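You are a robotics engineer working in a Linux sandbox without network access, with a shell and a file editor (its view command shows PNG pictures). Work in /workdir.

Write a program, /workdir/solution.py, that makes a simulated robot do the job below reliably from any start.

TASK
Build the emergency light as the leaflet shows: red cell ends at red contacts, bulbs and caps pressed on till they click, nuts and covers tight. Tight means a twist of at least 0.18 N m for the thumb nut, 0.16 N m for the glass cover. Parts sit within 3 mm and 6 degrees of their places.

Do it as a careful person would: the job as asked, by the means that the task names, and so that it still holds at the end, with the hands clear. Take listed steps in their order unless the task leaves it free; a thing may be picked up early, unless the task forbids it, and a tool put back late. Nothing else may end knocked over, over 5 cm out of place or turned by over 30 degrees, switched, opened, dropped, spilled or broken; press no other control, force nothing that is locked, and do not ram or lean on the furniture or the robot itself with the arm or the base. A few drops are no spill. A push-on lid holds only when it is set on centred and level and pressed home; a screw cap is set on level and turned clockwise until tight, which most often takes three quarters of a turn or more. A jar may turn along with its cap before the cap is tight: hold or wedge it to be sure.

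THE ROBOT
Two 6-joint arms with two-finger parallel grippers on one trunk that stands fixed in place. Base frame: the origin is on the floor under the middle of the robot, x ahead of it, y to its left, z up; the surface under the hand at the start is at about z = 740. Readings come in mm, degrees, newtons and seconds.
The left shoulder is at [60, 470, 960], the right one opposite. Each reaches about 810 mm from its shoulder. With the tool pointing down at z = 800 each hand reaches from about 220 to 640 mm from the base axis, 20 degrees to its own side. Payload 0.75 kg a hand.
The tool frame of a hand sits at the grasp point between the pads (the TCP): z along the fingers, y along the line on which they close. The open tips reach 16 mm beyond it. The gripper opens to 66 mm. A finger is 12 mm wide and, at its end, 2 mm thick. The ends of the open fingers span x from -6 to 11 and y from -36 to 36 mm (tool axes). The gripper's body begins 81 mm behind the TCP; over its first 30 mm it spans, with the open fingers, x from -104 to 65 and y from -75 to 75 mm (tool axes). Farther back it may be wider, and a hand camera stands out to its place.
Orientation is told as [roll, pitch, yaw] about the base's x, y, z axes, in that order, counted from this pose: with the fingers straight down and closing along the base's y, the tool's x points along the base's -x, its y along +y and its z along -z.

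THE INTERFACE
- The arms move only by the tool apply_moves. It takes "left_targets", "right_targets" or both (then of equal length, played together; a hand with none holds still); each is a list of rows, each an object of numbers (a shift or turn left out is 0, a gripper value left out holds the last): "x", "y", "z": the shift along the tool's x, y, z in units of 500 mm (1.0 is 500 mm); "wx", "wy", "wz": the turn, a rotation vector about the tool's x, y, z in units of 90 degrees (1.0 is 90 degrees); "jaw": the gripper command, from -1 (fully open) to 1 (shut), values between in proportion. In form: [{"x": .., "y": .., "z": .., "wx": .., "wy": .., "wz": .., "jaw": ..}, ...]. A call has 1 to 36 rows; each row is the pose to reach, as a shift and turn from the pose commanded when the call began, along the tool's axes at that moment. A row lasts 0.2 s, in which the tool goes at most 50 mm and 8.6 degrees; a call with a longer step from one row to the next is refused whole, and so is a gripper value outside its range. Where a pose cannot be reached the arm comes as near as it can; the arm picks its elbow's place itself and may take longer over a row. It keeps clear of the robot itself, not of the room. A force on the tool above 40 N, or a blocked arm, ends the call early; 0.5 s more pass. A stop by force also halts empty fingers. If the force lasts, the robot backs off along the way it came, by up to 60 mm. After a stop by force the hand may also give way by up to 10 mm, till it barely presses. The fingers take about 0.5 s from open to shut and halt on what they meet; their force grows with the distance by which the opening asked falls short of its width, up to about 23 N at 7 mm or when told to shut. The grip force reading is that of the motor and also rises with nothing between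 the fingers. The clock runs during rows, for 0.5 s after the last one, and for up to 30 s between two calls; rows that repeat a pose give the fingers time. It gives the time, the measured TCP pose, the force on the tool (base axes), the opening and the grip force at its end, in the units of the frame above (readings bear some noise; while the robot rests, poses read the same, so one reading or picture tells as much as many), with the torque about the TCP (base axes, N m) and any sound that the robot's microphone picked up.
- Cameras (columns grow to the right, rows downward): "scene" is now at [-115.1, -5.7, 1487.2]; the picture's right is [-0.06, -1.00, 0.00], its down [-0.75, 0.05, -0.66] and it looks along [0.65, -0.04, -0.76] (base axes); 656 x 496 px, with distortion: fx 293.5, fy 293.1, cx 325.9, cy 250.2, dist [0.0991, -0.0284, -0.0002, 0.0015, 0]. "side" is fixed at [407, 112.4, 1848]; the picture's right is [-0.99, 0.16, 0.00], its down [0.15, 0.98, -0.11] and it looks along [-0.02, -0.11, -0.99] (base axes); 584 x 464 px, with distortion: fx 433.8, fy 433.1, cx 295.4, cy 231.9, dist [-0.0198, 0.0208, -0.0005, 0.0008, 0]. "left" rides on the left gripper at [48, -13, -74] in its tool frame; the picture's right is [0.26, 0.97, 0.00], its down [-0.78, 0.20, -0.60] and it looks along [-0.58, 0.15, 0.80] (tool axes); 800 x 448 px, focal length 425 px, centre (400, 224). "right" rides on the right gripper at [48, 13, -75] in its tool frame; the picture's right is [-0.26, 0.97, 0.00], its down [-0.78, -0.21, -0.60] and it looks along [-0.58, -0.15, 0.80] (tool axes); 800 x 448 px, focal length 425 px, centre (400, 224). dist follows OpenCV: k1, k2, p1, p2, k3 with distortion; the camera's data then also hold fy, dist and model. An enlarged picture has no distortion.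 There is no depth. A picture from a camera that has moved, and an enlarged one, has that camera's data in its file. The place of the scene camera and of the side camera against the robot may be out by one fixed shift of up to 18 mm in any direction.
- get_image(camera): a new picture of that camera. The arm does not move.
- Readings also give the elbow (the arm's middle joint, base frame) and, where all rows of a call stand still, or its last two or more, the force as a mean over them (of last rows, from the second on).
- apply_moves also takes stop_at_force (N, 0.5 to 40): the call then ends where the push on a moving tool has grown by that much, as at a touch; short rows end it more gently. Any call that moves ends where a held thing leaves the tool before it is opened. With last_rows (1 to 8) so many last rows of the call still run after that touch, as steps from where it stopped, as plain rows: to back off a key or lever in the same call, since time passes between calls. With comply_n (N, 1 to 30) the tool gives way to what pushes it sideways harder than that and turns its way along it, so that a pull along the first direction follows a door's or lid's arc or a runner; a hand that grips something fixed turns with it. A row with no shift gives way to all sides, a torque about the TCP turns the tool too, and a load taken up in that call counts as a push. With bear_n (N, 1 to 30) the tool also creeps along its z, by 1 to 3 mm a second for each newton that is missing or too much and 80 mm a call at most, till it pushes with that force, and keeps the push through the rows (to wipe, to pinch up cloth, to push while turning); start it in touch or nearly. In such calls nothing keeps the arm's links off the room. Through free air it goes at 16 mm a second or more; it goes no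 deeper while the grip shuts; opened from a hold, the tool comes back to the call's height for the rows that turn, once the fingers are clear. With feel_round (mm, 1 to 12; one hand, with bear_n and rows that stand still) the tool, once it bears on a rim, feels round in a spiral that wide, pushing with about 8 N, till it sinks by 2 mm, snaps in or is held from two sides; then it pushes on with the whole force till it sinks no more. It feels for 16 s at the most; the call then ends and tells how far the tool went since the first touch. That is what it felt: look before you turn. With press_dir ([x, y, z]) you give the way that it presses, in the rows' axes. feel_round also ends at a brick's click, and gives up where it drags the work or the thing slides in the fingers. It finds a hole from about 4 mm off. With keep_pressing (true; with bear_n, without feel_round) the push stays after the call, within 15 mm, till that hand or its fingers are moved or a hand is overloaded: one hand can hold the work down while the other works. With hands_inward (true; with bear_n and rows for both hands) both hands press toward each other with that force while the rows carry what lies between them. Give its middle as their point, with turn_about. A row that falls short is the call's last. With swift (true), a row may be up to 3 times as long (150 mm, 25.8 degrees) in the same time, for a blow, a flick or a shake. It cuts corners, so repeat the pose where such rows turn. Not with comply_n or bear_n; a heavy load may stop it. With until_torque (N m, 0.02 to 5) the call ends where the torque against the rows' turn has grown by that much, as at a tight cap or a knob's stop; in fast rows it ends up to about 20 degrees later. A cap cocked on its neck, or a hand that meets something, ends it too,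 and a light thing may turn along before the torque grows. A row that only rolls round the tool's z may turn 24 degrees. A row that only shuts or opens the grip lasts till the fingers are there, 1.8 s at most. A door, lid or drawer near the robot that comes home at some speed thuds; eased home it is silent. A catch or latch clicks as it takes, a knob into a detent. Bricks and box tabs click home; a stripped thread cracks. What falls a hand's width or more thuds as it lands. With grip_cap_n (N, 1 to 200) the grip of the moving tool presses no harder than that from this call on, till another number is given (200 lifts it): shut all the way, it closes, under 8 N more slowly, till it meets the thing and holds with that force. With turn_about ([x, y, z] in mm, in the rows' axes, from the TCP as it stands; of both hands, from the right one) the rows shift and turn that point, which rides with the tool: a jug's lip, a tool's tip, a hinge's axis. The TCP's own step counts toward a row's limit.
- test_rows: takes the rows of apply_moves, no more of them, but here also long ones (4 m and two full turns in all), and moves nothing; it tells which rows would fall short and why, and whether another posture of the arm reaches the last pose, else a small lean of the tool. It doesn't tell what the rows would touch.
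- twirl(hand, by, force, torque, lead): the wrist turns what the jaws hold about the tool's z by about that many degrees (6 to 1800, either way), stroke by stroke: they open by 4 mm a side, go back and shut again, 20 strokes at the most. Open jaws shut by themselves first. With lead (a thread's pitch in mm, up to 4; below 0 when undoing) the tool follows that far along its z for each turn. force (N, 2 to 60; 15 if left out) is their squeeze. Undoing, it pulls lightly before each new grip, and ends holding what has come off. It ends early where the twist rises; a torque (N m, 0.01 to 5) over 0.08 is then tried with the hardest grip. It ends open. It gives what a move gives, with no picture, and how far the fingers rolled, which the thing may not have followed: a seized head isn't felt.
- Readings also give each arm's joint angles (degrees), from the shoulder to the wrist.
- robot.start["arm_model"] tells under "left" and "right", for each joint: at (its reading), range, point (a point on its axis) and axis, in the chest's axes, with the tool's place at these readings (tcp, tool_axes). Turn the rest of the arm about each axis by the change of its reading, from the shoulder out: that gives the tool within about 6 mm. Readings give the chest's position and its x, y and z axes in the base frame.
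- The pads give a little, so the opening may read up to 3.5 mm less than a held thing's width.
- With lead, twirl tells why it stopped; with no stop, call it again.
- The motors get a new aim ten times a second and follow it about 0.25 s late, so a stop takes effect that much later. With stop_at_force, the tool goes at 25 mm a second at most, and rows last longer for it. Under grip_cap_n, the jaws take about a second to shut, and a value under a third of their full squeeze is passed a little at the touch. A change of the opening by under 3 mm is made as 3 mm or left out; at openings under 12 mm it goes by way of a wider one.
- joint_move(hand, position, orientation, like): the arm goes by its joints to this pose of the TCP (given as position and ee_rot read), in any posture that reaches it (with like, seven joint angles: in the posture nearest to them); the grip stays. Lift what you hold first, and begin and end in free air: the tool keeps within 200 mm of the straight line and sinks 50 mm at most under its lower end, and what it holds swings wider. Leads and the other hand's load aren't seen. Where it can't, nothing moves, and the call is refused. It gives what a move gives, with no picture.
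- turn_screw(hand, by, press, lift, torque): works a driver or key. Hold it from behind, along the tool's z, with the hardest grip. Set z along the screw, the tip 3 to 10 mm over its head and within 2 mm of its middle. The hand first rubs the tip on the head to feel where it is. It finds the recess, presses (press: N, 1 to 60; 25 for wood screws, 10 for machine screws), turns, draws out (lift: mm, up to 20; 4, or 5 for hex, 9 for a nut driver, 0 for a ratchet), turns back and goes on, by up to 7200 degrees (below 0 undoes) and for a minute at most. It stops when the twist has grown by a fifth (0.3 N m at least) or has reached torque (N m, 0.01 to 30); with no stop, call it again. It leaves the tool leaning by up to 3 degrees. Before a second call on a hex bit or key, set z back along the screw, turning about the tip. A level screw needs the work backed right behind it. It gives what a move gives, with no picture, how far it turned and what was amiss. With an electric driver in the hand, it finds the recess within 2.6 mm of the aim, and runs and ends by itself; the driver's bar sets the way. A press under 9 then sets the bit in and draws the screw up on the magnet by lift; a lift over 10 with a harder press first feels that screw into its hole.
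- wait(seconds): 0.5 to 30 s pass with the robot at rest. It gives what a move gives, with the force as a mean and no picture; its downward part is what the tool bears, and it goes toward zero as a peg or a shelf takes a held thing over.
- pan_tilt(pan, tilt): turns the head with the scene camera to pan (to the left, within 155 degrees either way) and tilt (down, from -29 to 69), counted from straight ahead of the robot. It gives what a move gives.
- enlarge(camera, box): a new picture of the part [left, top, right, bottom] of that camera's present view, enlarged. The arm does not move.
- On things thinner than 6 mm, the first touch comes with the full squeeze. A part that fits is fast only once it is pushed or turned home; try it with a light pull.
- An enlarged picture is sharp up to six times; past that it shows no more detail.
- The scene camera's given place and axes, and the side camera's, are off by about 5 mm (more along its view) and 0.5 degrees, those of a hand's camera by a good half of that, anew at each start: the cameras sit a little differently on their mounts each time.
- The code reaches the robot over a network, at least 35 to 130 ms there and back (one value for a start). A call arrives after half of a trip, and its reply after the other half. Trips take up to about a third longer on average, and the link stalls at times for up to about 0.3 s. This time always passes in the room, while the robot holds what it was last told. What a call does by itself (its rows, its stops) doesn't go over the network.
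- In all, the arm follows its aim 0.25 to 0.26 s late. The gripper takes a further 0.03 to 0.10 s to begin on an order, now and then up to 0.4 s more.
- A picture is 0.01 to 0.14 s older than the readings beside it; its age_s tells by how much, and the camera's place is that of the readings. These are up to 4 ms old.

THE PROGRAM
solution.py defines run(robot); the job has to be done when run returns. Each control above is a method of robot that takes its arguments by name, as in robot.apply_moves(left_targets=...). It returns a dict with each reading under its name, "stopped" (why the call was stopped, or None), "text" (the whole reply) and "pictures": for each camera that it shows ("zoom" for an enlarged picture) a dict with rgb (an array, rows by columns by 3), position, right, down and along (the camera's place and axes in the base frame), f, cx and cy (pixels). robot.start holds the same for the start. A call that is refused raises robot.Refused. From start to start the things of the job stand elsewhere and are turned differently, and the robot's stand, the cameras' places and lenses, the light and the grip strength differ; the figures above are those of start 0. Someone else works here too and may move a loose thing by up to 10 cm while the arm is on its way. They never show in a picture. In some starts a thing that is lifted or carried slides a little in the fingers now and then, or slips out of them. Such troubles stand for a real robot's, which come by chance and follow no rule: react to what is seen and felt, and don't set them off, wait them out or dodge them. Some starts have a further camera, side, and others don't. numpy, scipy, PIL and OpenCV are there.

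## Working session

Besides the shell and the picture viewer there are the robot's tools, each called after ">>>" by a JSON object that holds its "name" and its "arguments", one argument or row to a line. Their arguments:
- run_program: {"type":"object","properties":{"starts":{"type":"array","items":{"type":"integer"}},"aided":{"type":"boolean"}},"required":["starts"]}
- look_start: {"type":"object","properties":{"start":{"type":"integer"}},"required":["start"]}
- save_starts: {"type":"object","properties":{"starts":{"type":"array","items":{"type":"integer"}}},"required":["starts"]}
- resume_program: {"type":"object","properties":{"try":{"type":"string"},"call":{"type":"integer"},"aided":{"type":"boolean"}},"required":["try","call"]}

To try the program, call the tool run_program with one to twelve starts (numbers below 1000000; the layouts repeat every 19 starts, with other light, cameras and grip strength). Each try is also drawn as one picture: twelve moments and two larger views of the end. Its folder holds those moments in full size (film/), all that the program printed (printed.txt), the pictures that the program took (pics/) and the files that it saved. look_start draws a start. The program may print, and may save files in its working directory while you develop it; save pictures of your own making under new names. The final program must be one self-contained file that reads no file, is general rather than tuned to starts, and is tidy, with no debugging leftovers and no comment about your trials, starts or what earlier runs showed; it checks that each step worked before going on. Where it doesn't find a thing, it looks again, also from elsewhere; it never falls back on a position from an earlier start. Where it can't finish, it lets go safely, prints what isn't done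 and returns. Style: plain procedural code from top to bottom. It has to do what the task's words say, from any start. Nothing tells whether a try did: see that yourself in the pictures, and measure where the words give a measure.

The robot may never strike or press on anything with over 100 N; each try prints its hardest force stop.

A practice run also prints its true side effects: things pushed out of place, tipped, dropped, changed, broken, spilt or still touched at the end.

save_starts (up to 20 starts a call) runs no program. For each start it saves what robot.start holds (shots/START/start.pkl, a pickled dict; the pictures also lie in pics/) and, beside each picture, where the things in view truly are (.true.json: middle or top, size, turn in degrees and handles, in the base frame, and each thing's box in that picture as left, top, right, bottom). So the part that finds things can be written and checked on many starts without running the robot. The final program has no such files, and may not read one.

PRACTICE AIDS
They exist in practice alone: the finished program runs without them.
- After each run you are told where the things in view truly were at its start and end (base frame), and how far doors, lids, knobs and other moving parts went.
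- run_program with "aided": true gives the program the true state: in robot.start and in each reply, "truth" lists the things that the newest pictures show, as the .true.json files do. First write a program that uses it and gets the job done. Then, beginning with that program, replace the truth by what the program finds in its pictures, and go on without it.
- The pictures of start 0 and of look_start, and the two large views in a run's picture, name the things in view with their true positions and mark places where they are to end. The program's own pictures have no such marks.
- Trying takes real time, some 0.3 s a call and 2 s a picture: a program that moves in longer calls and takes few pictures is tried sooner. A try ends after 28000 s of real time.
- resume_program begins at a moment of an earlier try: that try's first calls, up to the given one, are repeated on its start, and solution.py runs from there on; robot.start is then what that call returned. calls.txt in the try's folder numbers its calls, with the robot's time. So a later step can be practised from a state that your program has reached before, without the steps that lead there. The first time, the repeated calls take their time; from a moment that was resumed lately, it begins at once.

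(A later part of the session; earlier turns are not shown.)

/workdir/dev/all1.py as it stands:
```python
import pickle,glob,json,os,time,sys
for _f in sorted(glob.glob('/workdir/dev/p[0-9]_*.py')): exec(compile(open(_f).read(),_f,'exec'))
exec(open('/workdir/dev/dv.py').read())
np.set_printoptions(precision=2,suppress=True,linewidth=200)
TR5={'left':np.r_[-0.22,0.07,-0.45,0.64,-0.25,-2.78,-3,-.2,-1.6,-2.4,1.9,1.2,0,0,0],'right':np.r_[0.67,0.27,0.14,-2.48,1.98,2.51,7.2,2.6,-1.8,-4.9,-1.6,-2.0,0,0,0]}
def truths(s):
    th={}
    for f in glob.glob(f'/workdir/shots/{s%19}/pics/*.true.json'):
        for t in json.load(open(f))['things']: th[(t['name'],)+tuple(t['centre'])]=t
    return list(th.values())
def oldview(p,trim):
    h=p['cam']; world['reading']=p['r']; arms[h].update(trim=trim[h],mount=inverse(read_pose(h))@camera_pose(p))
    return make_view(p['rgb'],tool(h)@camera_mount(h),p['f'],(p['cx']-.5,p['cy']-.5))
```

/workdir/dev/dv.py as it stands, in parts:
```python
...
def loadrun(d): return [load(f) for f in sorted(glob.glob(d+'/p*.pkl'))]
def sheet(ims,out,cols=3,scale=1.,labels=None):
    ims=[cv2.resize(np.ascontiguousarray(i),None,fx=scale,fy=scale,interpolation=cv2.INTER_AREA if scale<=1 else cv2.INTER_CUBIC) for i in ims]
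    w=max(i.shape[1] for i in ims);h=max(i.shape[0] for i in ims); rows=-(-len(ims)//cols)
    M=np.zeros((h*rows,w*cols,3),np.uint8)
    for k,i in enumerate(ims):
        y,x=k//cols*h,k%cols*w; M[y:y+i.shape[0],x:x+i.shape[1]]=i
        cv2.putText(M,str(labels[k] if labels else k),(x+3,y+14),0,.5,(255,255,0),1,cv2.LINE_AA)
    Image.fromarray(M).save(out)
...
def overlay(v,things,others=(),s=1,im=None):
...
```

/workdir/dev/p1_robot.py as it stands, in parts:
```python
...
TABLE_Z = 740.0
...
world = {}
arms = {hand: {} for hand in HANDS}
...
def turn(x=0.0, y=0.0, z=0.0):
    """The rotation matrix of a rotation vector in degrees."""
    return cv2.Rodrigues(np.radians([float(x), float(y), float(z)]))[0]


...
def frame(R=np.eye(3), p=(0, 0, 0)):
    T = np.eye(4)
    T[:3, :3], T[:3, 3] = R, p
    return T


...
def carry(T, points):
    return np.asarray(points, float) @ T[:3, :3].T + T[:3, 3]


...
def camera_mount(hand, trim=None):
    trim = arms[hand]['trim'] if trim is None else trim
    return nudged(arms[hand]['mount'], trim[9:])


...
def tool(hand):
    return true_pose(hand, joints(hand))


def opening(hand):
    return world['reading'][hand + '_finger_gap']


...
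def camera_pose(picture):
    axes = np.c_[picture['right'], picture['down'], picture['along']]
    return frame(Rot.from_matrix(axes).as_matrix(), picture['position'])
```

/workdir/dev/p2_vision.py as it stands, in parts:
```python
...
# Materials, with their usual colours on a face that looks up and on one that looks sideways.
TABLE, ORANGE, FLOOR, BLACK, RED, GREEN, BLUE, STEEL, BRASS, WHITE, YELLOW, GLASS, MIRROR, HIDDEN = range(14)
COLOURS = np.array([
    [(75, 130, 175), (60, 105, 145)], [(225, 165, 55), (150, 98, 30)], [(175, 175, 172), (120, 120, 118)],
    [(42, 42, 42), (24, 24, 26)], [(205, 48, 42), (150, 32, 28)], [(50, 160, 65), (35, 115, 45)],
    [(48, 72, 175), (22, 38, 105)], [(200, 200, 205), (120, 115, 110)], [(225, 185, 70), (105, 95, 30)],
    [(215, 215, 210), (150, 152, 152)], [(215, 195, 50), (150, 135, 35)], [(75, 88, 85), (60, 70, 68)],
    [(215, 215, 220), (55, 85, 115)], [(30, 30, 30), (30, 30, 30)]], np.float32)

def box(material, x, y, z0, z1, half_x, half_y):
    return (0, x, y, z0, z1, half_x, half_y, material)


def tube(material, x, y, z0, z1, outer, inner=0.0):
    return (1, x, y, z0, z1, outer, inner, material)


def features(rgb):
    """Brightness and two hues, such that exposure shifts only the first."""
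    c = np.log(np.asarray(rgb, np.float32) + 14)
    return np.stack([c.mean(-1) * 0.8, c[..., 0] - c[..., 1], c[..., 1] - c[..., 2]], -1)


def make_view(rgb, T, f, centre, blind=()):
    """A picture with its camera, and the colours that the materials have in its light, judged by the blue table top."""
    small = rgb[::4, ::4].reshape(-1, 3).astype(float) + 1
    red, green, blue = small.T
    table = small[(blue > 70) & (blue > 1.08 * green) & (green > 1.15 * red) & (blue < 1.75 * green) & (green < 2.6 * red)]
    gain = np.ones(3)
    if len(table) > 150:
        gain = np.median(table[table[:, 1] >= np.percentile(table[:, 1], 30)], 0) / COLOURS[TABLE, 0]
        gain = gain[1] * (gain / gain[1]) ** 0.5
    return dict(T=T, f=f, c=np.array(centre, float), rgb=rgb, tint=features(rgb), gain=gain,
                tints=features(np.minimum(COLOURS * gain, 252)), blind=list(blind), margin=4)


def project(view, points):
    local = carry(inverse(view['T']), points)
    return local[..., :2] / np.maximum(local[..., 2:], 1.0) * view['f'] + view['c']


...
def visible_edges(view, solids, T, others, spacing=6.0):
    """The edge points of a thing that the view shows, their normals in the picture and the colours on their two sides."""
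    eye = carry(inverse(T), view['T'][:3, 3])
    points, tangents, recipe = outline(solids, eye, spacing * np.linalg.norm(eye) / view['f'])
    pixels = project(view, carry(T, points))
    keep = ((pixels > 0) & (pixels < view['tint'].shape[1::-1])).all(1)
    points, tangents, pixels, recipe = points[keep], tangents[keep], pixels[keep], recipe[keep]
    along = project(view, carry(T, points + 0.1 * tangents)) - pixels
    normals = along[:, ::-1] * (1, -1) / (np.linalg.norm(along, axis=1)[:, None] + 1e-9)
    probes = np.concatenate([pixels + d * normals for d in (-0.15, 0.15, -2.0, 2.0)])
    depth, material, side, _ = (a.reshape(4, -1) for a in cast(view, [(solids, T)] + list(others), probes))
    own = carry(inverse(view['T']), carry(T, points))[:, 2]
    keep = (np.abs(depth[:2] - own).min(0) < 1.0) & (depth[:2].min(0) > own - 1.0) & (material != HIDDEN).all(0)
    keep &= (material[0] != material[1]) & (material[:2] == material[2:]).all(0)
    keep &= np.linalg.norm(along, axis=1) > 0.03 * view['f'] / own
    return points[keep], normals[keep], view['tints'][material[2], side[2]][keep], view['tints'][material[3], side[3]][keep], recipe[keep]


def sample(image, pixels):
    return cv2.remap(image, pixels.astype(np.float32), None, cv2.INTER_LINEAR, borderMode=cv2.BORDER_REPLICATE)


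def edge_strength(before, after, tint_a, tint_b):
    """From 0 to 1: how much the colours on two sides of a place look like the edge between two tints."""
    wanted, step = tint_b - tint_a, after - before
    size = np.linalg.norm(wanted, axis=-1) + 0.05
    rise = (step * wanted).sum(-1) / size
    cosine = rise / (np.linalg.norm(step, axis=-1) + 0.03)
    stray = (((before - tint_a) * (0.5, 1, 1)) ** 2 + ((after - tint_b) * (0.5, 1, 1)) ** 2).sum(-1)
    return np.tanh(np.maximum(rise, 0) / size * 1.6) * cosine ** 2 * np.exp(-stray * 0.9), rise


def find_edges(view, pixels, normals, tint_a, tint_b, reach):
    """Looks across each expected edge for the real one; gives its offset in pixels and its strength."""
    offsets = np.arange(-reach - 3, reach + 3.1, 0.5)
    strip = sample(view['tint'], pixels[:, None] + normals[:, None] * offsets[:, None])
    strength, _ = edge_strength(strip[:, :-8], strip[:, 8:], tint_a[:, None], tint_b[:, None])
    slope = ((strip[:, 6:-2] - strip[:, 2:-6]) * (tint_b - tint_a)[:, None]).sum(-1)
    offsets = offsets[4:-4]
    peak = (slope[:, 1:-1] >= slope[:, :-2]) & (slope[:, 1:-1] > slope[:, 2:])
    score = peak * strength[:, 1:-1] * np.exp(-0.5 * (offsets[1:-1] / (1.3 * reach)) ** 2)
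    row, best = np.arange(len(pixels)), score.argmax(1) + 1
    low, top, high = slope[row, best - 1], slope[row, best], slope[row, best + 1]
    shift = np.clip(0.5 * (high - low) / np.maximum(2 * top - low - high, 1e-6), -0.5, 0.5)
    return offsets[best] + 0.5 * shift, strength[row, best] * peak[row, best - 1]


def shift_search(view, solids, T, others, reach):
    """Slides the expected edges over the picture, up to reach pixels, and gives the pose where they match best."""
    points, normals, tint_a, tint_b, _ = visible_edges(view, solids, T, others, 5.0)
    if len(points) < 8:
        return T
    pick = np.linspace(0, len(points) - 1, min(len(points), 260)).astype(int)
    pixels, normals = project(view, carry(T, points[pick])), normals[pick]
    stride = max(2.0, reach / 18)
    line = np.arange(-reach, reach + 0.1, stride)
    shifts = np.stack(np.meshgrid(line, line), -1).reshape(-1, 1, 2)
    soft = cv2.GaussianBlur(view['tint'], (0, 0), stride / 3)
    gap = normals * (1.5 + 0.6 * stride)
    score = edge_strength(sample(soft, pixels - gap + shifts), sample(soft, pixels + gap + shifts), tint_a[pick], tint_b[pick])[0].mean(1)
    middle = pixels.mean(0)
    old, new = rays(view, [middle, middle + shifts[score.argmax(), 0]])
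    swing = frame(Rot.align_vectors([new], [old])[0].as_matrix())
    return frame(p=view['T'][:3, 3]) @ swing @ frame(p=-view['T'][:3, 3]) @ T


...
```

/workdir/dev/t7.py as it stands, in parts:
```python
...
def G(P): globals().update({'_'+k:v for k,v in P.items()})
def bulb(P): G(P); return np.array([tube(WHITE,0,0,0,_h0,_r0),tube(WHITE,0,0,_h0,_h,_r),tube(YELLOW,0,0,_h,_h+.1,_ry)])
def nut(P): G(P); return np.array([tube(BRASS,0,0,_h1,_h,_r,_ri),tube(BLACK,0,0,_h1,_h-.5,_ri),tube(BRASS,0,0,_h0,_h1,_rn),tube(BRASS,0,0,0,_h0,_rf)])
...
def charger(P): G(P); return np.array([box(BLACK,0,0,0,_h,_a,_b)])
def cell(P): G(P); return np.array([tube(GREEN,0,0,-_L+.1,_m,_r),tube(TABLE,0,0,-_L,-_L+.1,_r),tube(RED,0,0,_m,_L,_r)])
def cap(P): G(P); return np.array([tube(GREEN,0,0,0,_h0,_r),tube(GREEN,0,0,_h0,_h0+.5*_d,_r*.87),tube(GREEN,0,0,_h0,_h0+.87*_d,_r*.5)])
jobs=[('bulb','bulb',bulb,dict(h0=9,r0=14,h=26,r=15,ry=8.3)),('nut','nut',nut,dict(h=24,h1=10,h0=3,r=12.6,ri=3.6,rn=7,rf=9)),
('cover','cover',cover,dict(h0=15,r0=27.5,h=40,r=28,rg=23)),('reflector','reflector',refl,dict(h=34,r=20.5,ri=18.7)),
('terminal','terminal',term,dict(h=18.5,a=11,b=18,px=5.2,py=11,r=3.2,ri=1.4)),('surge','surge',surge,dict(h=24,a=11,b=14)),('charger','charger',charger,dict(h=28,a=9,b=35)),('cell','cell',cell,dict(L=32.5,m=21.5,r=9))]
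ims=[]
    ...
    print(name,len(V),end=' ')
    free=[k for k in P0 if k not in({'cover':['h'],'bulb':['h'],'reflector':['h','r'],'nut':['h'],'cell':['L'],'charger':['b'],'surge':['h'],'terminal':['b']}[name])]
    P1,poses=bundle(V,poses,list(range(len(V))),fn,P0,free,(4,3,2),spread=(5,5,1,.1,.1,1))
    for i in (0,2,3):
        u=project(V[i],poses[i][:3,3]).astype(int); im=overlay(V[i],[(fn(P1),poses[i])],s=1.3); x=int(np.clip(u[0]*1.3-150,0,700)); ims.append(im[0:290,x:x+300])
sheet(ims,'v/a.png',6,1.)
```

View /workdir/v/a.png

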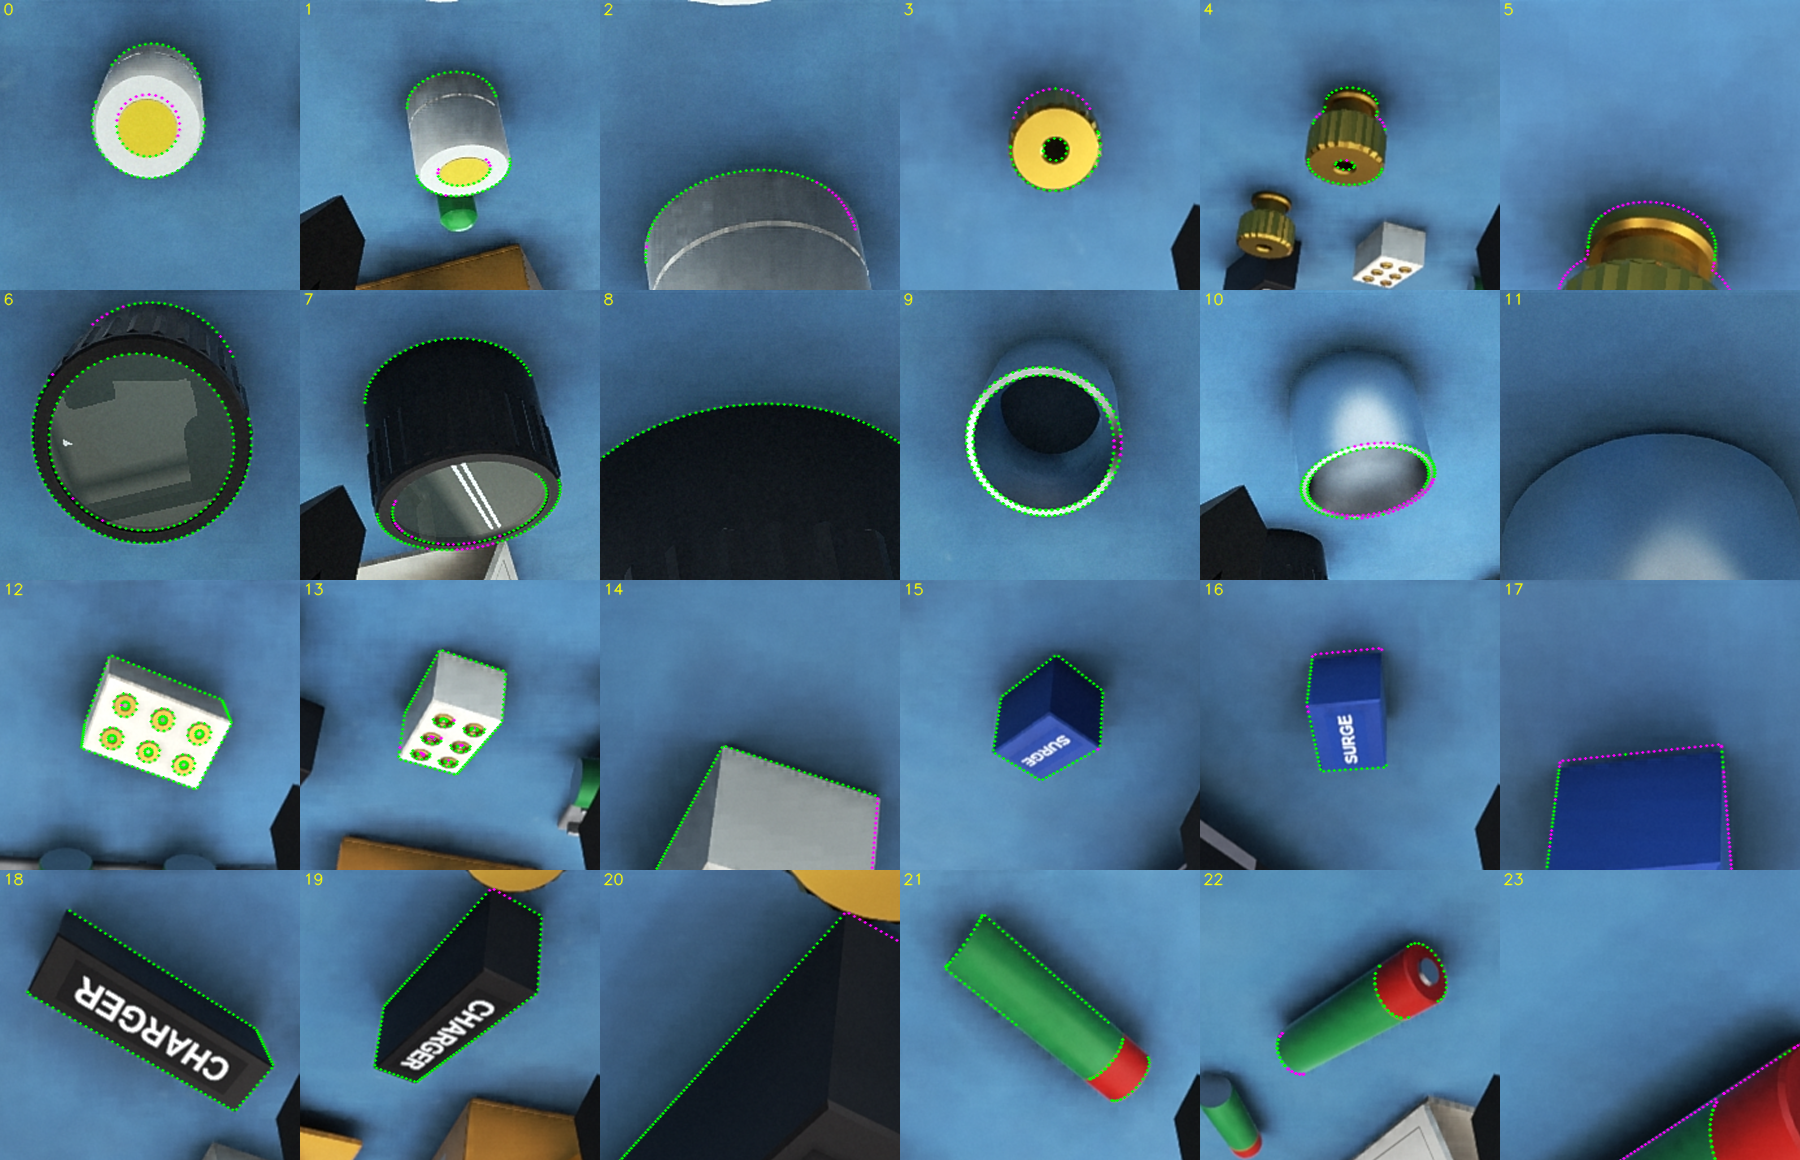

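```bash
cd /workdir && python - <<'E'
s=open('dev/p2_vision.py').read()
s=s.replace("""    keep = (np.abs(depth[:2] - own).min(0) < 1.0) & (depth[:2].min(0) > own - 1.0) & (material != HIDDEN).all(0)
""","""    slack = 1.0 + 3.5 * solids[recipe, 0] * np.abs(tangents[:, 2])
    keep = (np.abs(depth[:2] - own).min(0) < slack) & (depth[:2].min(0) > own - slack) & (material != HIDDEN).all(0)
""")
open('dev/p2_vision.py','w').write(s)
E
cat > dev/t8.py <<'E'
exec(open('dev/all1.py').read())
P=loadrun('runs/007_start5')[:16]
print([(p['cam'],p['r'][p['cam']+'_finger_gap']) for p in P])
F=np.array([(-3,0,16),(3,0,16),(-3,2.5,16),(3,2.5,16),(-6,0,5),(7,0,5),(-6,5,5),(7,5,5),(-12,0,-30),(18,0,-30),(-12,15,-30),(18,15,-30),(-18,0,-55),(26,0,-55),(-18,24,-55),(26,24,-55)],float)
ims=[]
for i in (0,2,5,8,10,13):
    p=P[i]; v=oldview(p,TR5); h=p['cam']; im=np.clip(p['rgb'].astype(float)**.6*9,0,255).astype(np.uint8)
    for s in(-1,1):
        u=project(v,carry(tool(h),(F+(0,opening(h)/2,0))*(1,s,1)))
        for k in range(4): cv2.polylines(im,[u[[4*k,4*k+1,4*k+3,4*k+2]].astype(np.int32)],True,[(255,0,0),(0,255,0),(255,255,0),(255,0,255)][k])
    ims.append(im)
sheet(ims,'v/a.png',2,1.)
E
python dev/t8.py
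```

```text
[('left', 66.0), ('left', 53.0), ('left', 40.0), ('left', 26.0), ('left', 13.0), ('left', 6.0), ('left', 0.0), ('left', 0.0), ('right', 66.0), ('right', 53.0), ('right', 40.0), ('right', 26.0), ('right', 13.0), ('right', 6.0), ('right', 0.0), ('right', 0.0)]
```

View /workdir/v/a.png

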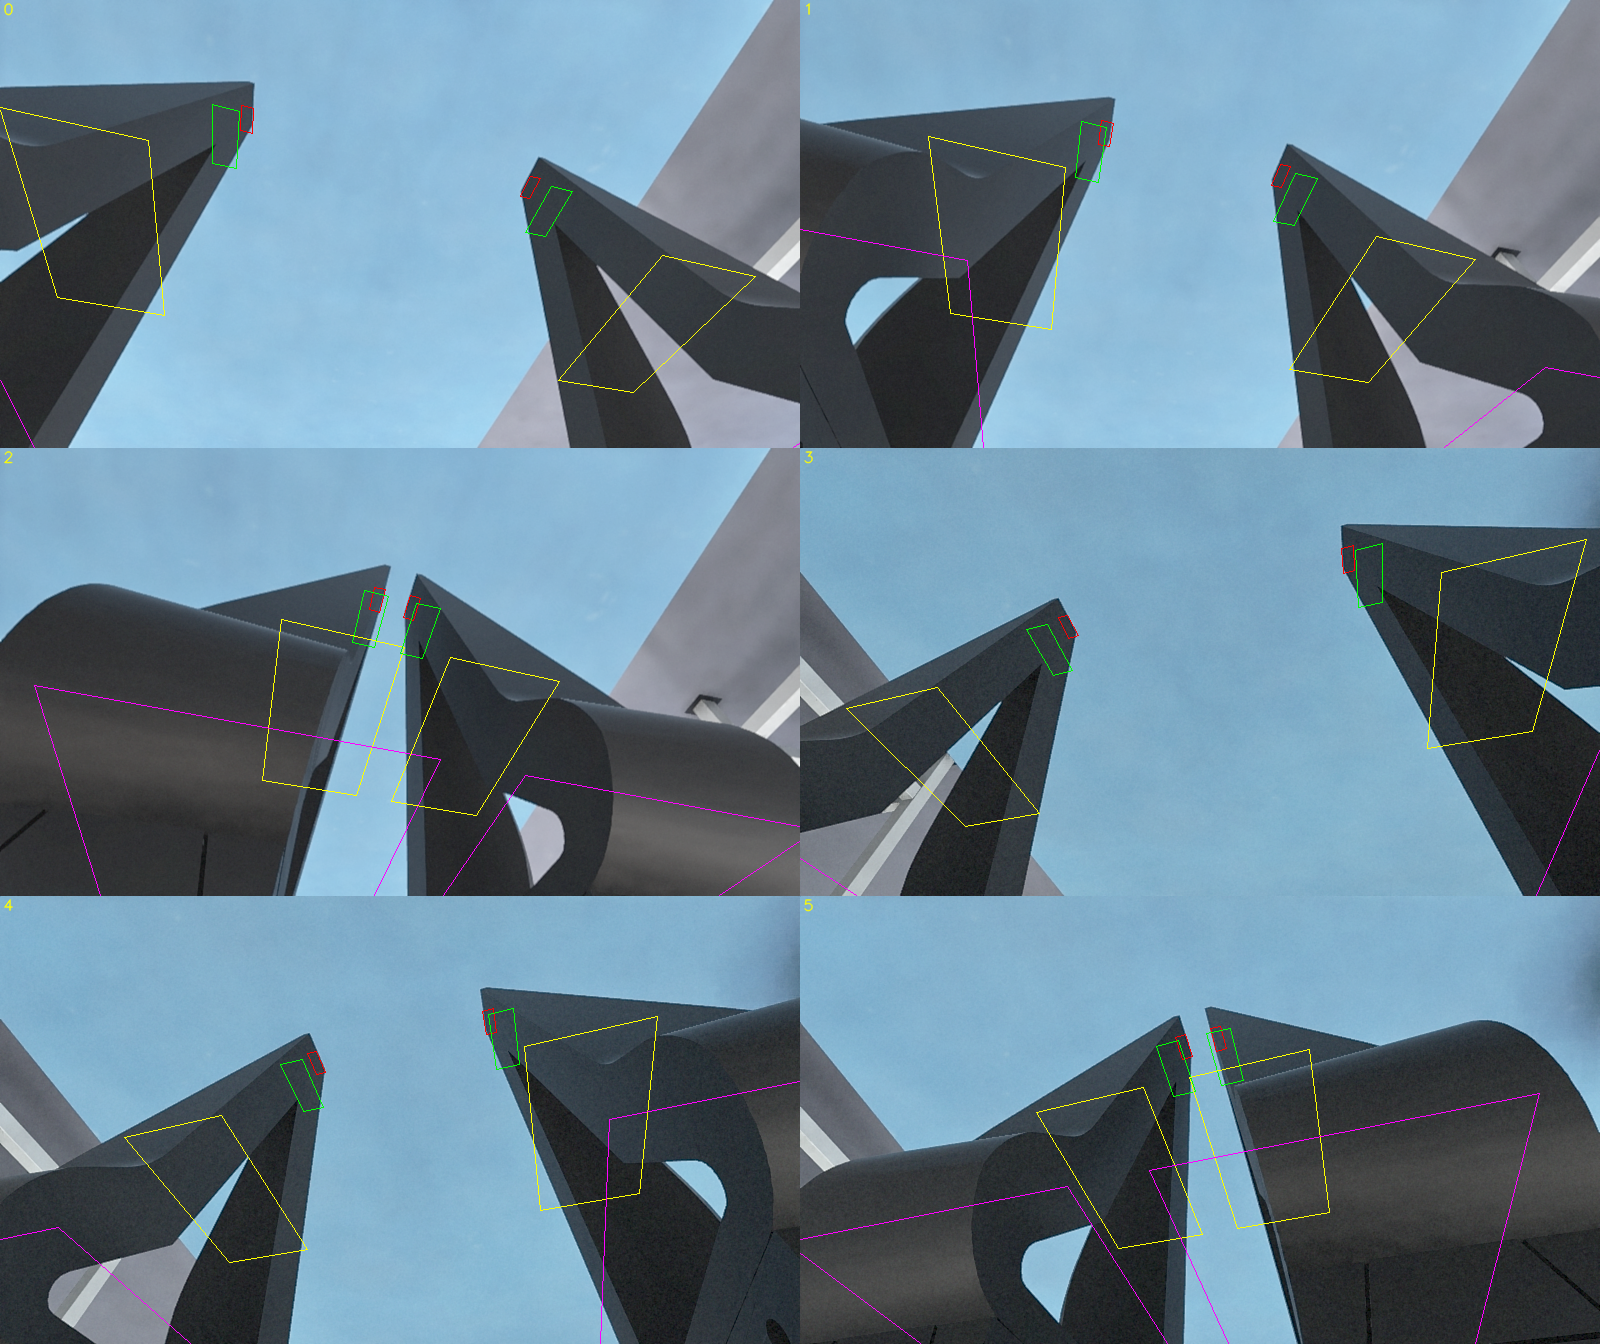

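```bash
cd /workdir && cat > dev/t8.py <<'E'
exec(open('dev/all1.py').read())
from scipy.optimize import minimize
P=[p for i,p in enumerate(loadrun('runs/007_start5')[:16]) if i%8<5]
D=[]
for p in P:
    v=oldview(p,TR5); h=p['cam']; c=p['rgb'].astype(int)
    D.append((v,tool(h),opening(h),cv2.resize(((c.max(2)<62)).astype(np.uint8),None,fx=.5,fy=.5,interpolation=cv2.INTER_AREA)>0))
def pieces(x):
    blade=[(a,b,16) for a in(x[0],x[1]) for b in(0,2)]+[(a,b,-55) for a in(x[2],x[3]) for b in(0,x[4])]
    kn=[(x[5],0,x[6]),(x[5],x[7],x[6]),(x[8],0,x[9]),(x[8],x[10],x[9]),(-10,0,-55),(-10,x[11],-55)]
    return np.array(blade),np.array(kn)
def mask(x,d):
    v,T,g,_=d; m=np.zeros((224,400),np.uint8)
    for s in(-1,1):
        for F in pieces(x):
            u=project(v,carry(T,(F+(0,g/2,0))*(1,s,1)))/2
            cv2.fillConvexPoly(m,(cv2.convexHull(np.clip(u,-3000,3000).astype(np.float32))*16).astype(np.int32),1,8,4)
    return m>0
def cost(x): return sum(8*(d[3]&~m).sum()+(m&~d[3]).sum() for d in D for m in[mask(x,d)])
x=np.array([-3.5,8.5,-18,28,22,25,-35,18,36,-58,22,30.]); best=cost(x)
for st in(2,1,.5):
    for it in range(12):
        imp=False
        for k in range(len(x)):
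            for s in(-st,st):
                y=x.copy(); y[k]+=s; c=cost(y)
                if c<best: best,x,imp=c,y,True
        if not imp: break
print(x,best)
ims=[]
for i in(0,2,4,5,7,8):
    d=D[i]; m=mask(x,d); im=cv2.resize(d[0]['rgb'],None,fx=.5,fy=.5); im[m&~d[3]]=(255,255,0); im[d[3]&~m]=(255,0,0); ims.append(im)
sheet(ims,'v/a.png',3,1.)
E
python dev/t8.py
```

```text
[ -2.5   8.5 -16.   26.   27.   23.  -38.5  15.   34.  -58.   48.   34. ] 93375
```

View /workdir/v/a.png

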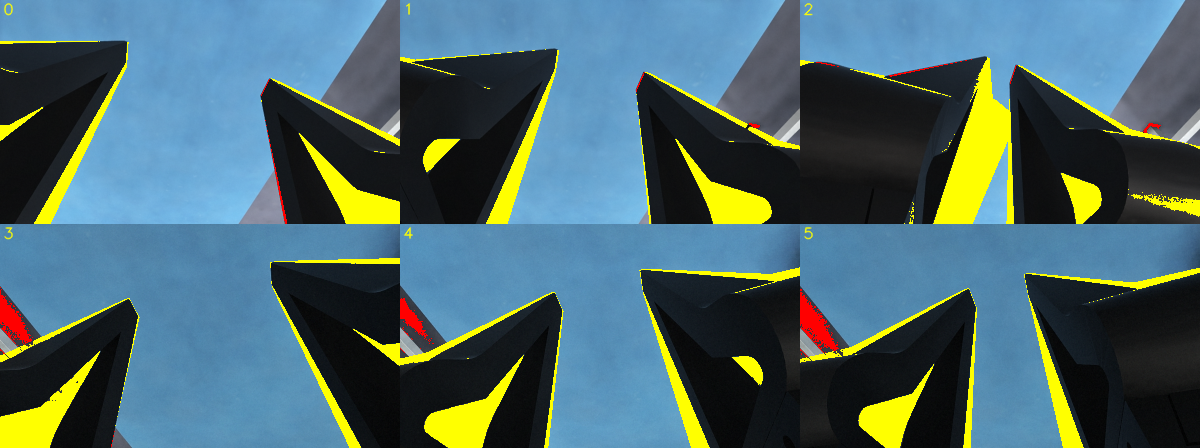

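```bash
cd /workdir && cat > dev/p3_shapes.py <<'E'


# ---------------------------------------------------------------- the things of the job, in mm

FLOOR_Z, WALL_Z, STUD_X, LAMP_X, PEG_Y, PLATE_Z, BLOCK_Z = 8.8, 40.0, 130.0, 62.0, 16.0, 3.0, 18.9
CELL_X = (-86.0, -53.0, -20.0, 13.0)
POCKETS = {'surge module': (83.0, 28.0, 11.6, 14.6), 'mains terminal': (83.0, -26.0, 11.6, 18.6), 'charger module': (46.0, 0.0, 9.6, 35.6)}
ALONG_X = frame(turn(y=90), (0, 0, 9))


def housing_shape():
    solids = [box(FLOOR, 0, 0, 0.5, FLOOR_Z, 111, 56)]
    for s in (-1, 1):
        solids += [box(ORANGE, 0, 58 * s, 0, WALL_Z, 115, 2), box(ORANGE, 113 * s, 0, 0, WALL_Z, 2, 60),
                   box(ORANGE, 122.5 * s, 0, 26.5, WALL_Z, 7.5, 12), tube(ORANGE, STUD_X * s, 0, 26.5, WALL_Z, 12),
                   tube(STEEL, STUD_X * s, 0, WALL_Z, 60, 3)]
        for i, x in enumerate(CELL_X):
            solids.append(box(RED if (s > 0) == (i % 2 == 0) else BLACK, x, 36.27 * s, FLOOR_Z, FLOOR_Z + 14.4, 7.56, 2.65))
            solids += [box(BLACK, x + side, 22 * s, FLOOR_Z, FLOOR_Z + 8.7, 1.25, 2.7) for side in (-10.9, 10.9)]
        for x, y, a, b in POCKETS.values():
            solids += [box(BLACK, x + (a + 0.87) * s, y, FLOOR_Z, FLOOR_Z + 4.05, 0.87, b + 1.73),
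                       box(BLACK, x, y + (b + 0.87) * s, FLOOR_Z, FLOOR_Z + 4.05, a + 1.73, 0.87)]
    return solids


def plate_shape():
    solids = [box(ORANGE, 0, 0, 0, PLATE_Z, 115, 60), box(ORANGE, 0, 0, PLATE_Z, BLOCK_Z, 12, 28), box(RED, 0, -42, PLATE_Z, PLATE_Z + 0.1, 14.7, 5.7)]
    for s in (-1, 1):
        solids += [box(ORANGE, 120.6 * s, 0, 0, PLATE_Z, 5.6, 12), tube(ORANGE, STUD_X * s, 0, 0, PLATE_Z, 12, 3.7),
                   box(ORANGE, 128.1 * s, 7.9, 0, PLATE_Z, 1.9, 4.1), box(ORANGE, 128.1 * s, -7.9, 0, PLATE_Z, 1.9, 4.1),
                   tube(ORANGE, LAMP_X * s, 0, PLATE_Z, 12.9, 23.5, 21.2), tube(STEEL, LAMP_X * s, 0, 12.9, 13, 23.5, 21.2),
                   tube(WHITE, LAMP_X * s, 0, PLATE_Z, 10.5, 6.1), tube(STEEL, 0, PEG_Y * s, BLOCK_Z, 25.5, 3.1),
                   tube(GREEN if s > 0 else RED, 0, PEG_Y * s, BLOCK_Z, BLOCK_Z + 0.1, 10.2)]
    return solids


# A finger as two convex pieces: the blade and the knuckle, with y counted from its gripping face.
FINGER = (np.array([(x, y, 16) for x in (-3.3, 8.5) for y in (0, 2)] + [(x, y, -55) for x in (-16.5, 26) for y in (0.5, 27)], float),
          np.array([(23, 3, -38.5), (23, 15, -38.5), (34, 3, -58), (34, 48, -58), (-10, 3, -55), (-10, 34, -55)], float))


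def finger_outlines(view, T, gap):
    return [cv2.convexHull(project(view, carry(T, (piece + (0, gap / 2, 0)) * (1, s, 1))).astype(np.float32))[:, 0]
            for piece in FINGER for s in (-1, 1)]
E
cat >> dev/all1.py <<'E'
_ov=oldview
def oldview(p,trim):
    v=_ov(p,trim); v['blind']=finger_outlines(v,tool(p['cam']),opening(p['cam'])); return v
E
python - <<'E'
s=open('/workdir/dev/t7.py').read()
s=s.replace("tube(WHITE,0,0,_h0,_h,_r),tube(YELLOW,0,0,_h,_h+.1,_ry)","tube(WHITE,0,0,_h0,_h,_r),tube(WHITE,0,0,_h,_h2-.1,_r2),tube(YELLOW,0,0,_h2-.1,_h2,_ry)").replace("dict(h0=9,r0=14,h=26,r=15,ry=8.3)","dict(h0=9,r0=14.4,h=24,r=15,ry=8.3,h2=26,r2=8)").replace("'bulb':['h']","'bulb':['r','h0','r2']")
s=s.replace("'nut':['h']","'nut':['h']").replace("'charger':['b']","'charger':['a']").replace("h=28,a=9,b=35","h=27,a=9,b=35")
s=s.replace("tube(RED,0,0,_m,_L,_r)","tube(RED,0,0,_m,_L2,_r)").replace("m=21.5,r=9","m=21,r=9,L2=32").replace("'cell':['L']","'cell':['r']")
s=s.replace("dict(h0=15,r0=27.5,h=40,r=28,rg=23)","dict(h0=20,r0=27.5,h=40,r=28.3,rg=23.7)").replace("'cover':['h']","'cover':['h','h0']")
s=s.replace("im=overlay(V[i],[(fn(P1),poses[i])],s=1.3); x=int(np.clip(u[0]*1.3-150,0,700)); ims.append(im[0:290,x:x+300])","im=overlay(V[i],[(fn(P1),poses[i])],s=1.); x=int(np.clip(u[0]-150,0,500)); y=100 if i==3 else 0; ims.append(im[y:y+(300 if i==3 else 220),x:x+300])").replace("for i in (0,2,3)","for i in (2,3)")
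s=s.replace("    for i in (2,3)","    print('   z',np.array([poses[i][2,3] for i in poses]))\n    for i in (2,3)").replace("spread=(5,5,1,.1,.1,1)","spread=(5,5,3,.3,.3,1)")
open('/workdir/dev/t7.py','w').write(s)
E
python dev/t7.py
```

```text
bulb 8 4 mad 0.188; 3 mad 0.158; 2 mad 0.138; 
r0=15.01, h=23.85, ry=7.87, h2=26.07
   z [737.79 737.38 737.25 737.45 737.9  737.68 736.68 736.78]
nut 8 4 mad 0.743; 3 mad 0.572; 2 mad 0.508; 
h1=9.30?, h0=1.90?, r=12.66, ri=3.36, rn=7.00?, rf=9.30
   z [734.46 736.58 734.41 737.01 734.53 737.36 734.93 736.05]
cover 8 4 mad 0.441; 3 mad 0.340; 2 mad 0.306; 
r0=28.95, r=28.89, rg=24.41
   z [732.29 732.69 732.98 733.09 732.42 732.74 732.38 732.72]
reflector 8 4 mad 0.183; 3 mad 0.174; 2 mad 0.173; 
ri=18.65
   z [737.76 737.89 736.78 736.96 737.74 737.77 736.96 736.94]
terminal 8 4 mad 0.411; 3 mad 0.357; 2 mad 0.295; 
h=17.97, a=10.86, px=5.03, py=11.04, r=3.18, ri=1.06
   z [740.85 740.29 741.88 741.02 740.83 740.43 740.94 740.43]
surge 4 4 mad 0.261; 3 mad 0.183; 2 mad 0.175; 
a=11.35, b=14.59
   z [731.94 733.21 736.01 733.98]
charger 8 4 mad 0.122; 3 mad 0.097; 2 mad 0.096; 
h=26.65, b=35.23
   z [737.72 738.11 738.27 739.1  738.21 738.63 737.59 738.2 ]
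cell 8 4 mad 0.240; 3 mad 0.221; 2 mad 0.197; 
L=32.91?, m=20.57?, L2=32.58?
   z [745.06 745.43 745.75 747.35 744.12 744.73 746.22 746.41]
```

View /workdir/v/a.png

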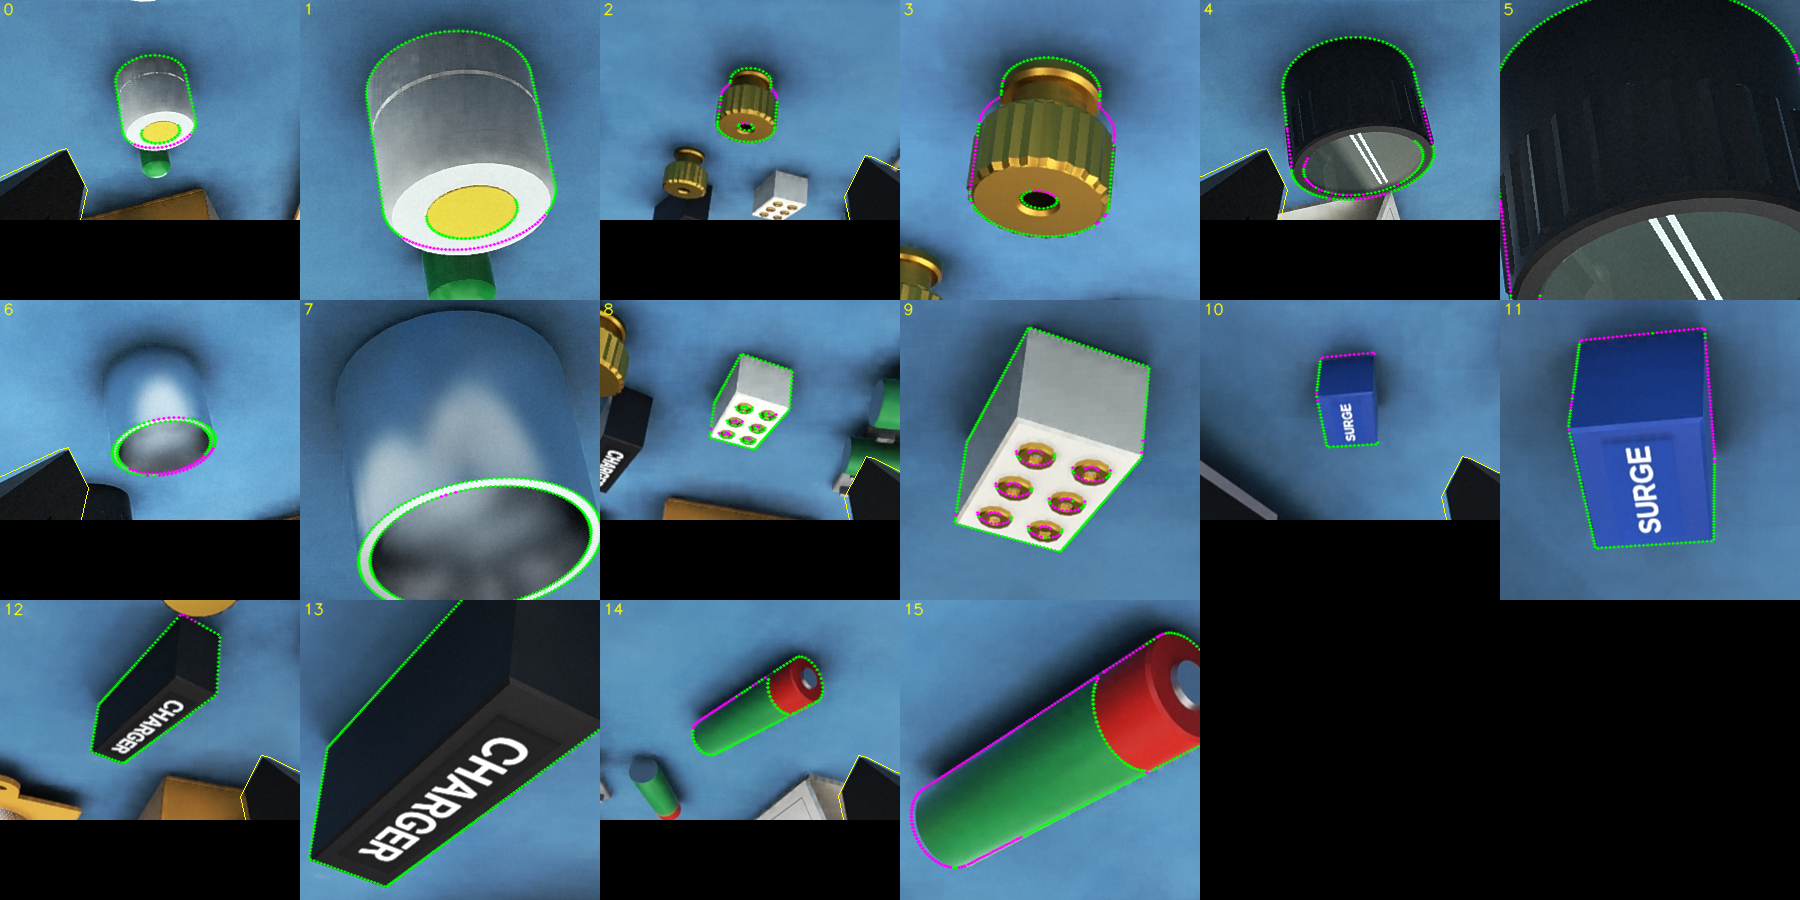

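```bash
cd /workdir && python - <<'E'
s=open('dev/p2_vision.py').read()
a=s.index('def edge_strength('); b=s.index('def shift_search(')
s=s[:a]+'''def edge_strength(before, after, tint_a, tint_b):
    """From 0 to 1: how much the colours on two sides of a place look like the edge between two tints.

    Shadows and glints upset brightness, so a clear change of hue counts by itself too.
    """
    best = 0
    for weight in np.float32([(1, 1, 1), (0.12, 1, 1)]):
        wanted, step = (tint_b - tint_a) * weight, (after - before) * weight
        size = np.maximum(np.linalg.norm(wanted, axis=-1), 0.25)
        rise = np.maximum((step * wanted).sum(-1), 0) / size
        best = np.maximum(best, np.tanh(rise / size * 1.6) * (rise / (np.linalg.norm(step, axis=-1) + 0.03)) ** 2)
    stray = (((before - tint_a) * (0.5, 1, 1)) ** 2 + ((after - tint_b) * (0.5, 1, 1)) ** 2).sum(-1)
    return best * np.exp(-stray * 0.9)


def find_edges(view, pixels, normals, tint_a, tint_b, reach):
    """Looks across each expected edge for the real one; gives its offset in pixels and its strength."""
    offsets = np.arange(-reach - 3, reach + 3.1, 0.5)
    along = normals[:, None, ::-1] * (1, -1)
    line = pixels[:, None] + normals[:, None] * offsets[:, None]
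    strip = sum(sample(view['rgb'], line + d * along).astype(np.float32) for d in (-1.2, 0, 1.2)) / 3
    tint = features(strip)
    strength = edge_strength(tint[:, :-8], tint[:, 8:], tint_a[:, None], tint_b[:, None])
    slope = np.linalg.norm(strip[:, 6:-2] - strip[:, 2:-6], axis=-1)
    offsets = offsets[4:-4]
    peak = (slope[:, 1:-1] >= slope[:, :-2]) & (slope[:, 1:-1] > slope[:, 2:])
    score = peak * strength[:, 1:-1] * np.exp(-0.5 * (offsets[1:-1] / (1.3 * reach)) ** 2)
    row, best = np.arange(len(pixels)), score.argmax(1) + 1
    low, top, high = slope[row, best - 1], slope[row, best], slope[row, best + 1]
    shift = np.clip(0.5 * (high - low) / np.maximum(2 * top - low - high, 1e-6), -0.5, 0.5)
    return offsets[best] + 0.5 * shift, strength[row, best] * peak[row, best - 1]


'''+s[b:]
s=s.replace("tint_a[pick], tint_b[pick])[0].mean(1)","tint_a[pick], tint_b[pick]).mean(1)")
open('dev/p2_vision.py','w').write(s)
s=open('dev/p3_shapes.py').read()
a=s.index('# A finger as two')
s=s[:a]+'''def cap_shape(colour):
    return [tube(colour, 0, 0, 0, 11, 6.5), tube(colour, 0, 0, 11, 13.3, 5.6), tube(colour, 0, 0, 13.3, 14.8, 3.5)]


def part(solids, half, height, keys, count, fold, model=np.eye(4)):
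    """Half sizes and height as it stands, telling materials, how many there are, and after how many degrees it looks the same."""
    return dict(solids=np.array(solids, float), half=half, height=height, keys=keys, count=count, fold=fold, model=model)


KINDS = {
    'housing': part(housing_shape(), (142, 60), 40, [ORANGE, FLOOR], 1, 360),
    'front plate': part(plate_shape(), (142, 60), 19, [ORANGE], 1, 360),
    'cell': part([tube(TABLE, 0, 0, -32.4, -32.3, 8.8), tube(GREEN, 0, 0, -32.3, 20.6, 8.9), tube(RED, 0, 0, 20.6, 32.1, 8.9)],
                 (32.5, 9), 18, [GREEN], 4, 360, ALONG_X),
    'charger module': part([box(BLACK, 0, 0, 0, 27.3, 8.95, 34.95)], (9, 35), 28, [BLACK], 1, 180),
    'surge module': part([box(BLUE, 0, 0, 0, 23.7, 10.9, 13.9)], (11, 14), 24, [BLUE], 1, 180),
    'mains terminal': part([box(WHITE, 0, 0, 0, 17.9, 10.9, 17.9)] + [tube(BRASS, x, y, 17.9, 18.6, 3.2) for x in (-5, 5) for y in (-11, 0, 11)],
                           (11, 18), 18, [WHITE], 1, 180),
    'thumb nut': part([tube(BRASS, 0, 0, 11, 23.7, 12.3, 3.5), tube(BLACK, 0, 0, 11, 23, 3.5), tube(BRASS, 0, 0, 2.5, 11, 7.3), tube(BRASS, 0, 0, 0, 2.5, 9)],
                      (12.5, 12.5), 24, [BRASS], 2, 0),
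    'green cap': part(cap_shape(GREEN), (6.5, 6.5), 15, [GREEN], 1, 0),
    'red cap': part(cap_shape(RED), (6.5, 6.5), 15, [RED], 1, 0),
    'bulb': part([tube(WHITE, 0, 0, 0, 25.8, 14.85), tube(YELLOW, 0, 0, 25.8, 25.9, 8.25)], (15, 15), 26, [WHITE, YELLOW], 2, 0),
    'reflector': part([tube(MIRROR, 0, 0, 0, 33.9, 20.5, 18.65), tube(STEEL, 0, 0, 33.9, 34, 20.5, 18.65), tube(SHADE, 0, 0, 0, 0.1, 18.6)],
                      (20.5, 20.5), 34, [STEEL, SHADE], 2, 0),
    'glass cover': part([tube(BLACK, 0, 0, 0, 20, 27.7), tube(BLACK, 0, 0, 20, 39.9, 28.1), tube(GLASS, 0, 0, 39.9, 40, 23.6)],
                        (28.5, 28.5), 40, [BLACK, GLASS], 2, 0)}

'''+s[a:]
open('dev/p3_shapes.py','w').write(s)
s=open('dev/p2_vision.py').read()
s=s.replace("MIRROR, HIDDEN = range(14)","MIRROR, SHADE, HIDDEN = range(15)").replace("[(215, 215, 220), (55, 85, 115)], [(30, 30, 30), (30, 30, 30)]]","[(215, 215, 220), (55, 85, 115)], [(18, 32, 46), (18, 32, 46)], [(30, 30, 30), (30, 30, 30)]]")
open('dev/p2_vision.py','w').write(s)
E
cat > dev/p4_find.py <<'E'


# ---------------------------------------------------------------- finding things

def plan_view(views, low, high):
    """The views of one camera as one picture that looks straight down, with a pixel for each millimetre of the table."""
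    eye = views[0]['T'][:3, 3]
    T, f = frame(np.diag([1.0, -1.0, -1.0]), eye), eye[2] - TABLE_Z
    x, y = np.meshgrid(np.arange(int(low[0]), int(high[0])), np.arange(int(high[1]), int(low[1]), -1))
    ground = np.stack([x, y, np.full(x.shape, TABLE_Z)], -1)
    rgb, seen = np.zeros(x.shape + (3,), np.uint8), np.zeros(x.shape, bool)
    gain = np.median([view['gain'] for view in views], 0)
    for view in views:
        clear = np.ones(view['rgb'].shape[:2], np.uint8)
        for hull in view['blind']:
            cv2.fillConvexPoly(clear, hull.astype(np.int32), 0)
        pixels = project(view, ground).astype(np.float32)
        inside = cv2.remap(cv2.erode(clear, np.ones((9, 9)), borderValue=0), pixels, None, cv2.INTER_NEAREST) > 0
        rgb[inside & ~seen] = sample(cv2.blur(view['rgb'], (2, 2) if view['f'] > 1.8 * f else (1, 1)), pixels)[inside & ~seen]
        seen |= inside
    plan = make_view(rgb, T, f, (eye[0] - x[0, 0], y[0, 0] - eye[1]), gain=gain)
    return dict(plan, seen=seen)
E
python - <<'E'
s=open('/workdir/dev/p2_vision.py').read()
a=s.index('def make_view('); b=s.index('def project(')
s=s[:a]+'''def table_gain(rgb):
    """How bright a picture is, and how it is tinged, judged by the blue table top."""
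    small = rgb[::4, ::4].reshape(-1, 3).astype(float) + 1
    red, green, blue = small.T
    table = small[(blue > 70) & (blue > 1.12 * green) & (green > 1.2 * red) & (blue < 1.75 * green) & (green < 2.6 * red)]
    if len(table) < 150:
        return np.ones(3)
    gain = np.median(table[table[:, 1] >= np.percentile(table[:, 1], 30)], 0) / COLOURS[TABLE, 0]
    return gain[1] * (gain / gain[1]) ** 0.5


def make_view(rgb, T, f, centre, gain=None):
    """A picture with its camera and the tints that the materials have in its light."""
    gain = table_gain(rgb) if gain is None else gain
    return dict(T=T, f=f, c=np.array(centre, float), rgb=rgb, tint=features(rgb), gain=gain,
                tints=features(np.minimum(COLOURS * gain, 252)), blind=[], margin=5)


'''+s[b:]
open('/workdir/dev/p2_vision.py','w').write(s)
E
cat >> dev/all1.py <<'E'
def sceneviews(P): return [make_view(p['rgb'],camera_pose(p),p['f'],(p['cx']-.5,p['cy']-.5)) for p in P if p['cam']=='scene']
def handview(p):
    h=p['cam']; world['reading']=p['r']; arms[h].update(p['arms'][h])
    v=make_view(p['rgb'],tool(h)@camera_mount(h),p['f'],(p['cx']-.5,p['cy']-.5)); v['blind']=finger_outlines(v,tool(h),opening(h)); return v
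E
cat > dev/t9.py <<'E'
exec(open('dev/all1.py').read())
ims=[]
for s in (0,60,140,180):
    V=sceneviews(loadrun(f'runs/014_start{s}')); print([v['gain'] for v in V]); t=time.time(); pl=plan_view(V,(170,-560),(860,700)); print(time.time()-t)
    ims.append(np.rot90(pl['rgb']))
sheet(ims,'v/a.png',2,.78)
E
python dev/t9.py
```

```text
[array([1.04, 0.96, 0.93]), array([1.08, 1.  , 0.96]), array([1.03, 0.96, 0.93]), array([1.01, 0.94, 0.91]), array([1.07, 1.01, 0.97]), array([1.01, 0.95, 0.93])]
0.3902769088745117
[array([1.05, 0.98, 0.95]), array([1.1 , 1.03, 1.  ]), array([1.02, 0.95, 0.92]), array([1.02, 0.95, 0.93]), array([1.  , 0.94, 0.92]), array([0.99, 0.94, 0.92])]
0.2872593402862549
[array([0.99, 0.95, 0.93]), array([1.04, 1.  , 0.97]), array([0.94, 0.92, 0.9 ]), array([0.96, 0.93, 0.91]), array([1.02, 0.98, 0.96]), array([0.99, 0.96, 0.94])]
0.30158138275146484
[array([1.19, 1.14, 1.12]), array([1.21, 1.16, 1.14]), array([1.25, 1.19, 1.17])]
0.1635451316833496
```

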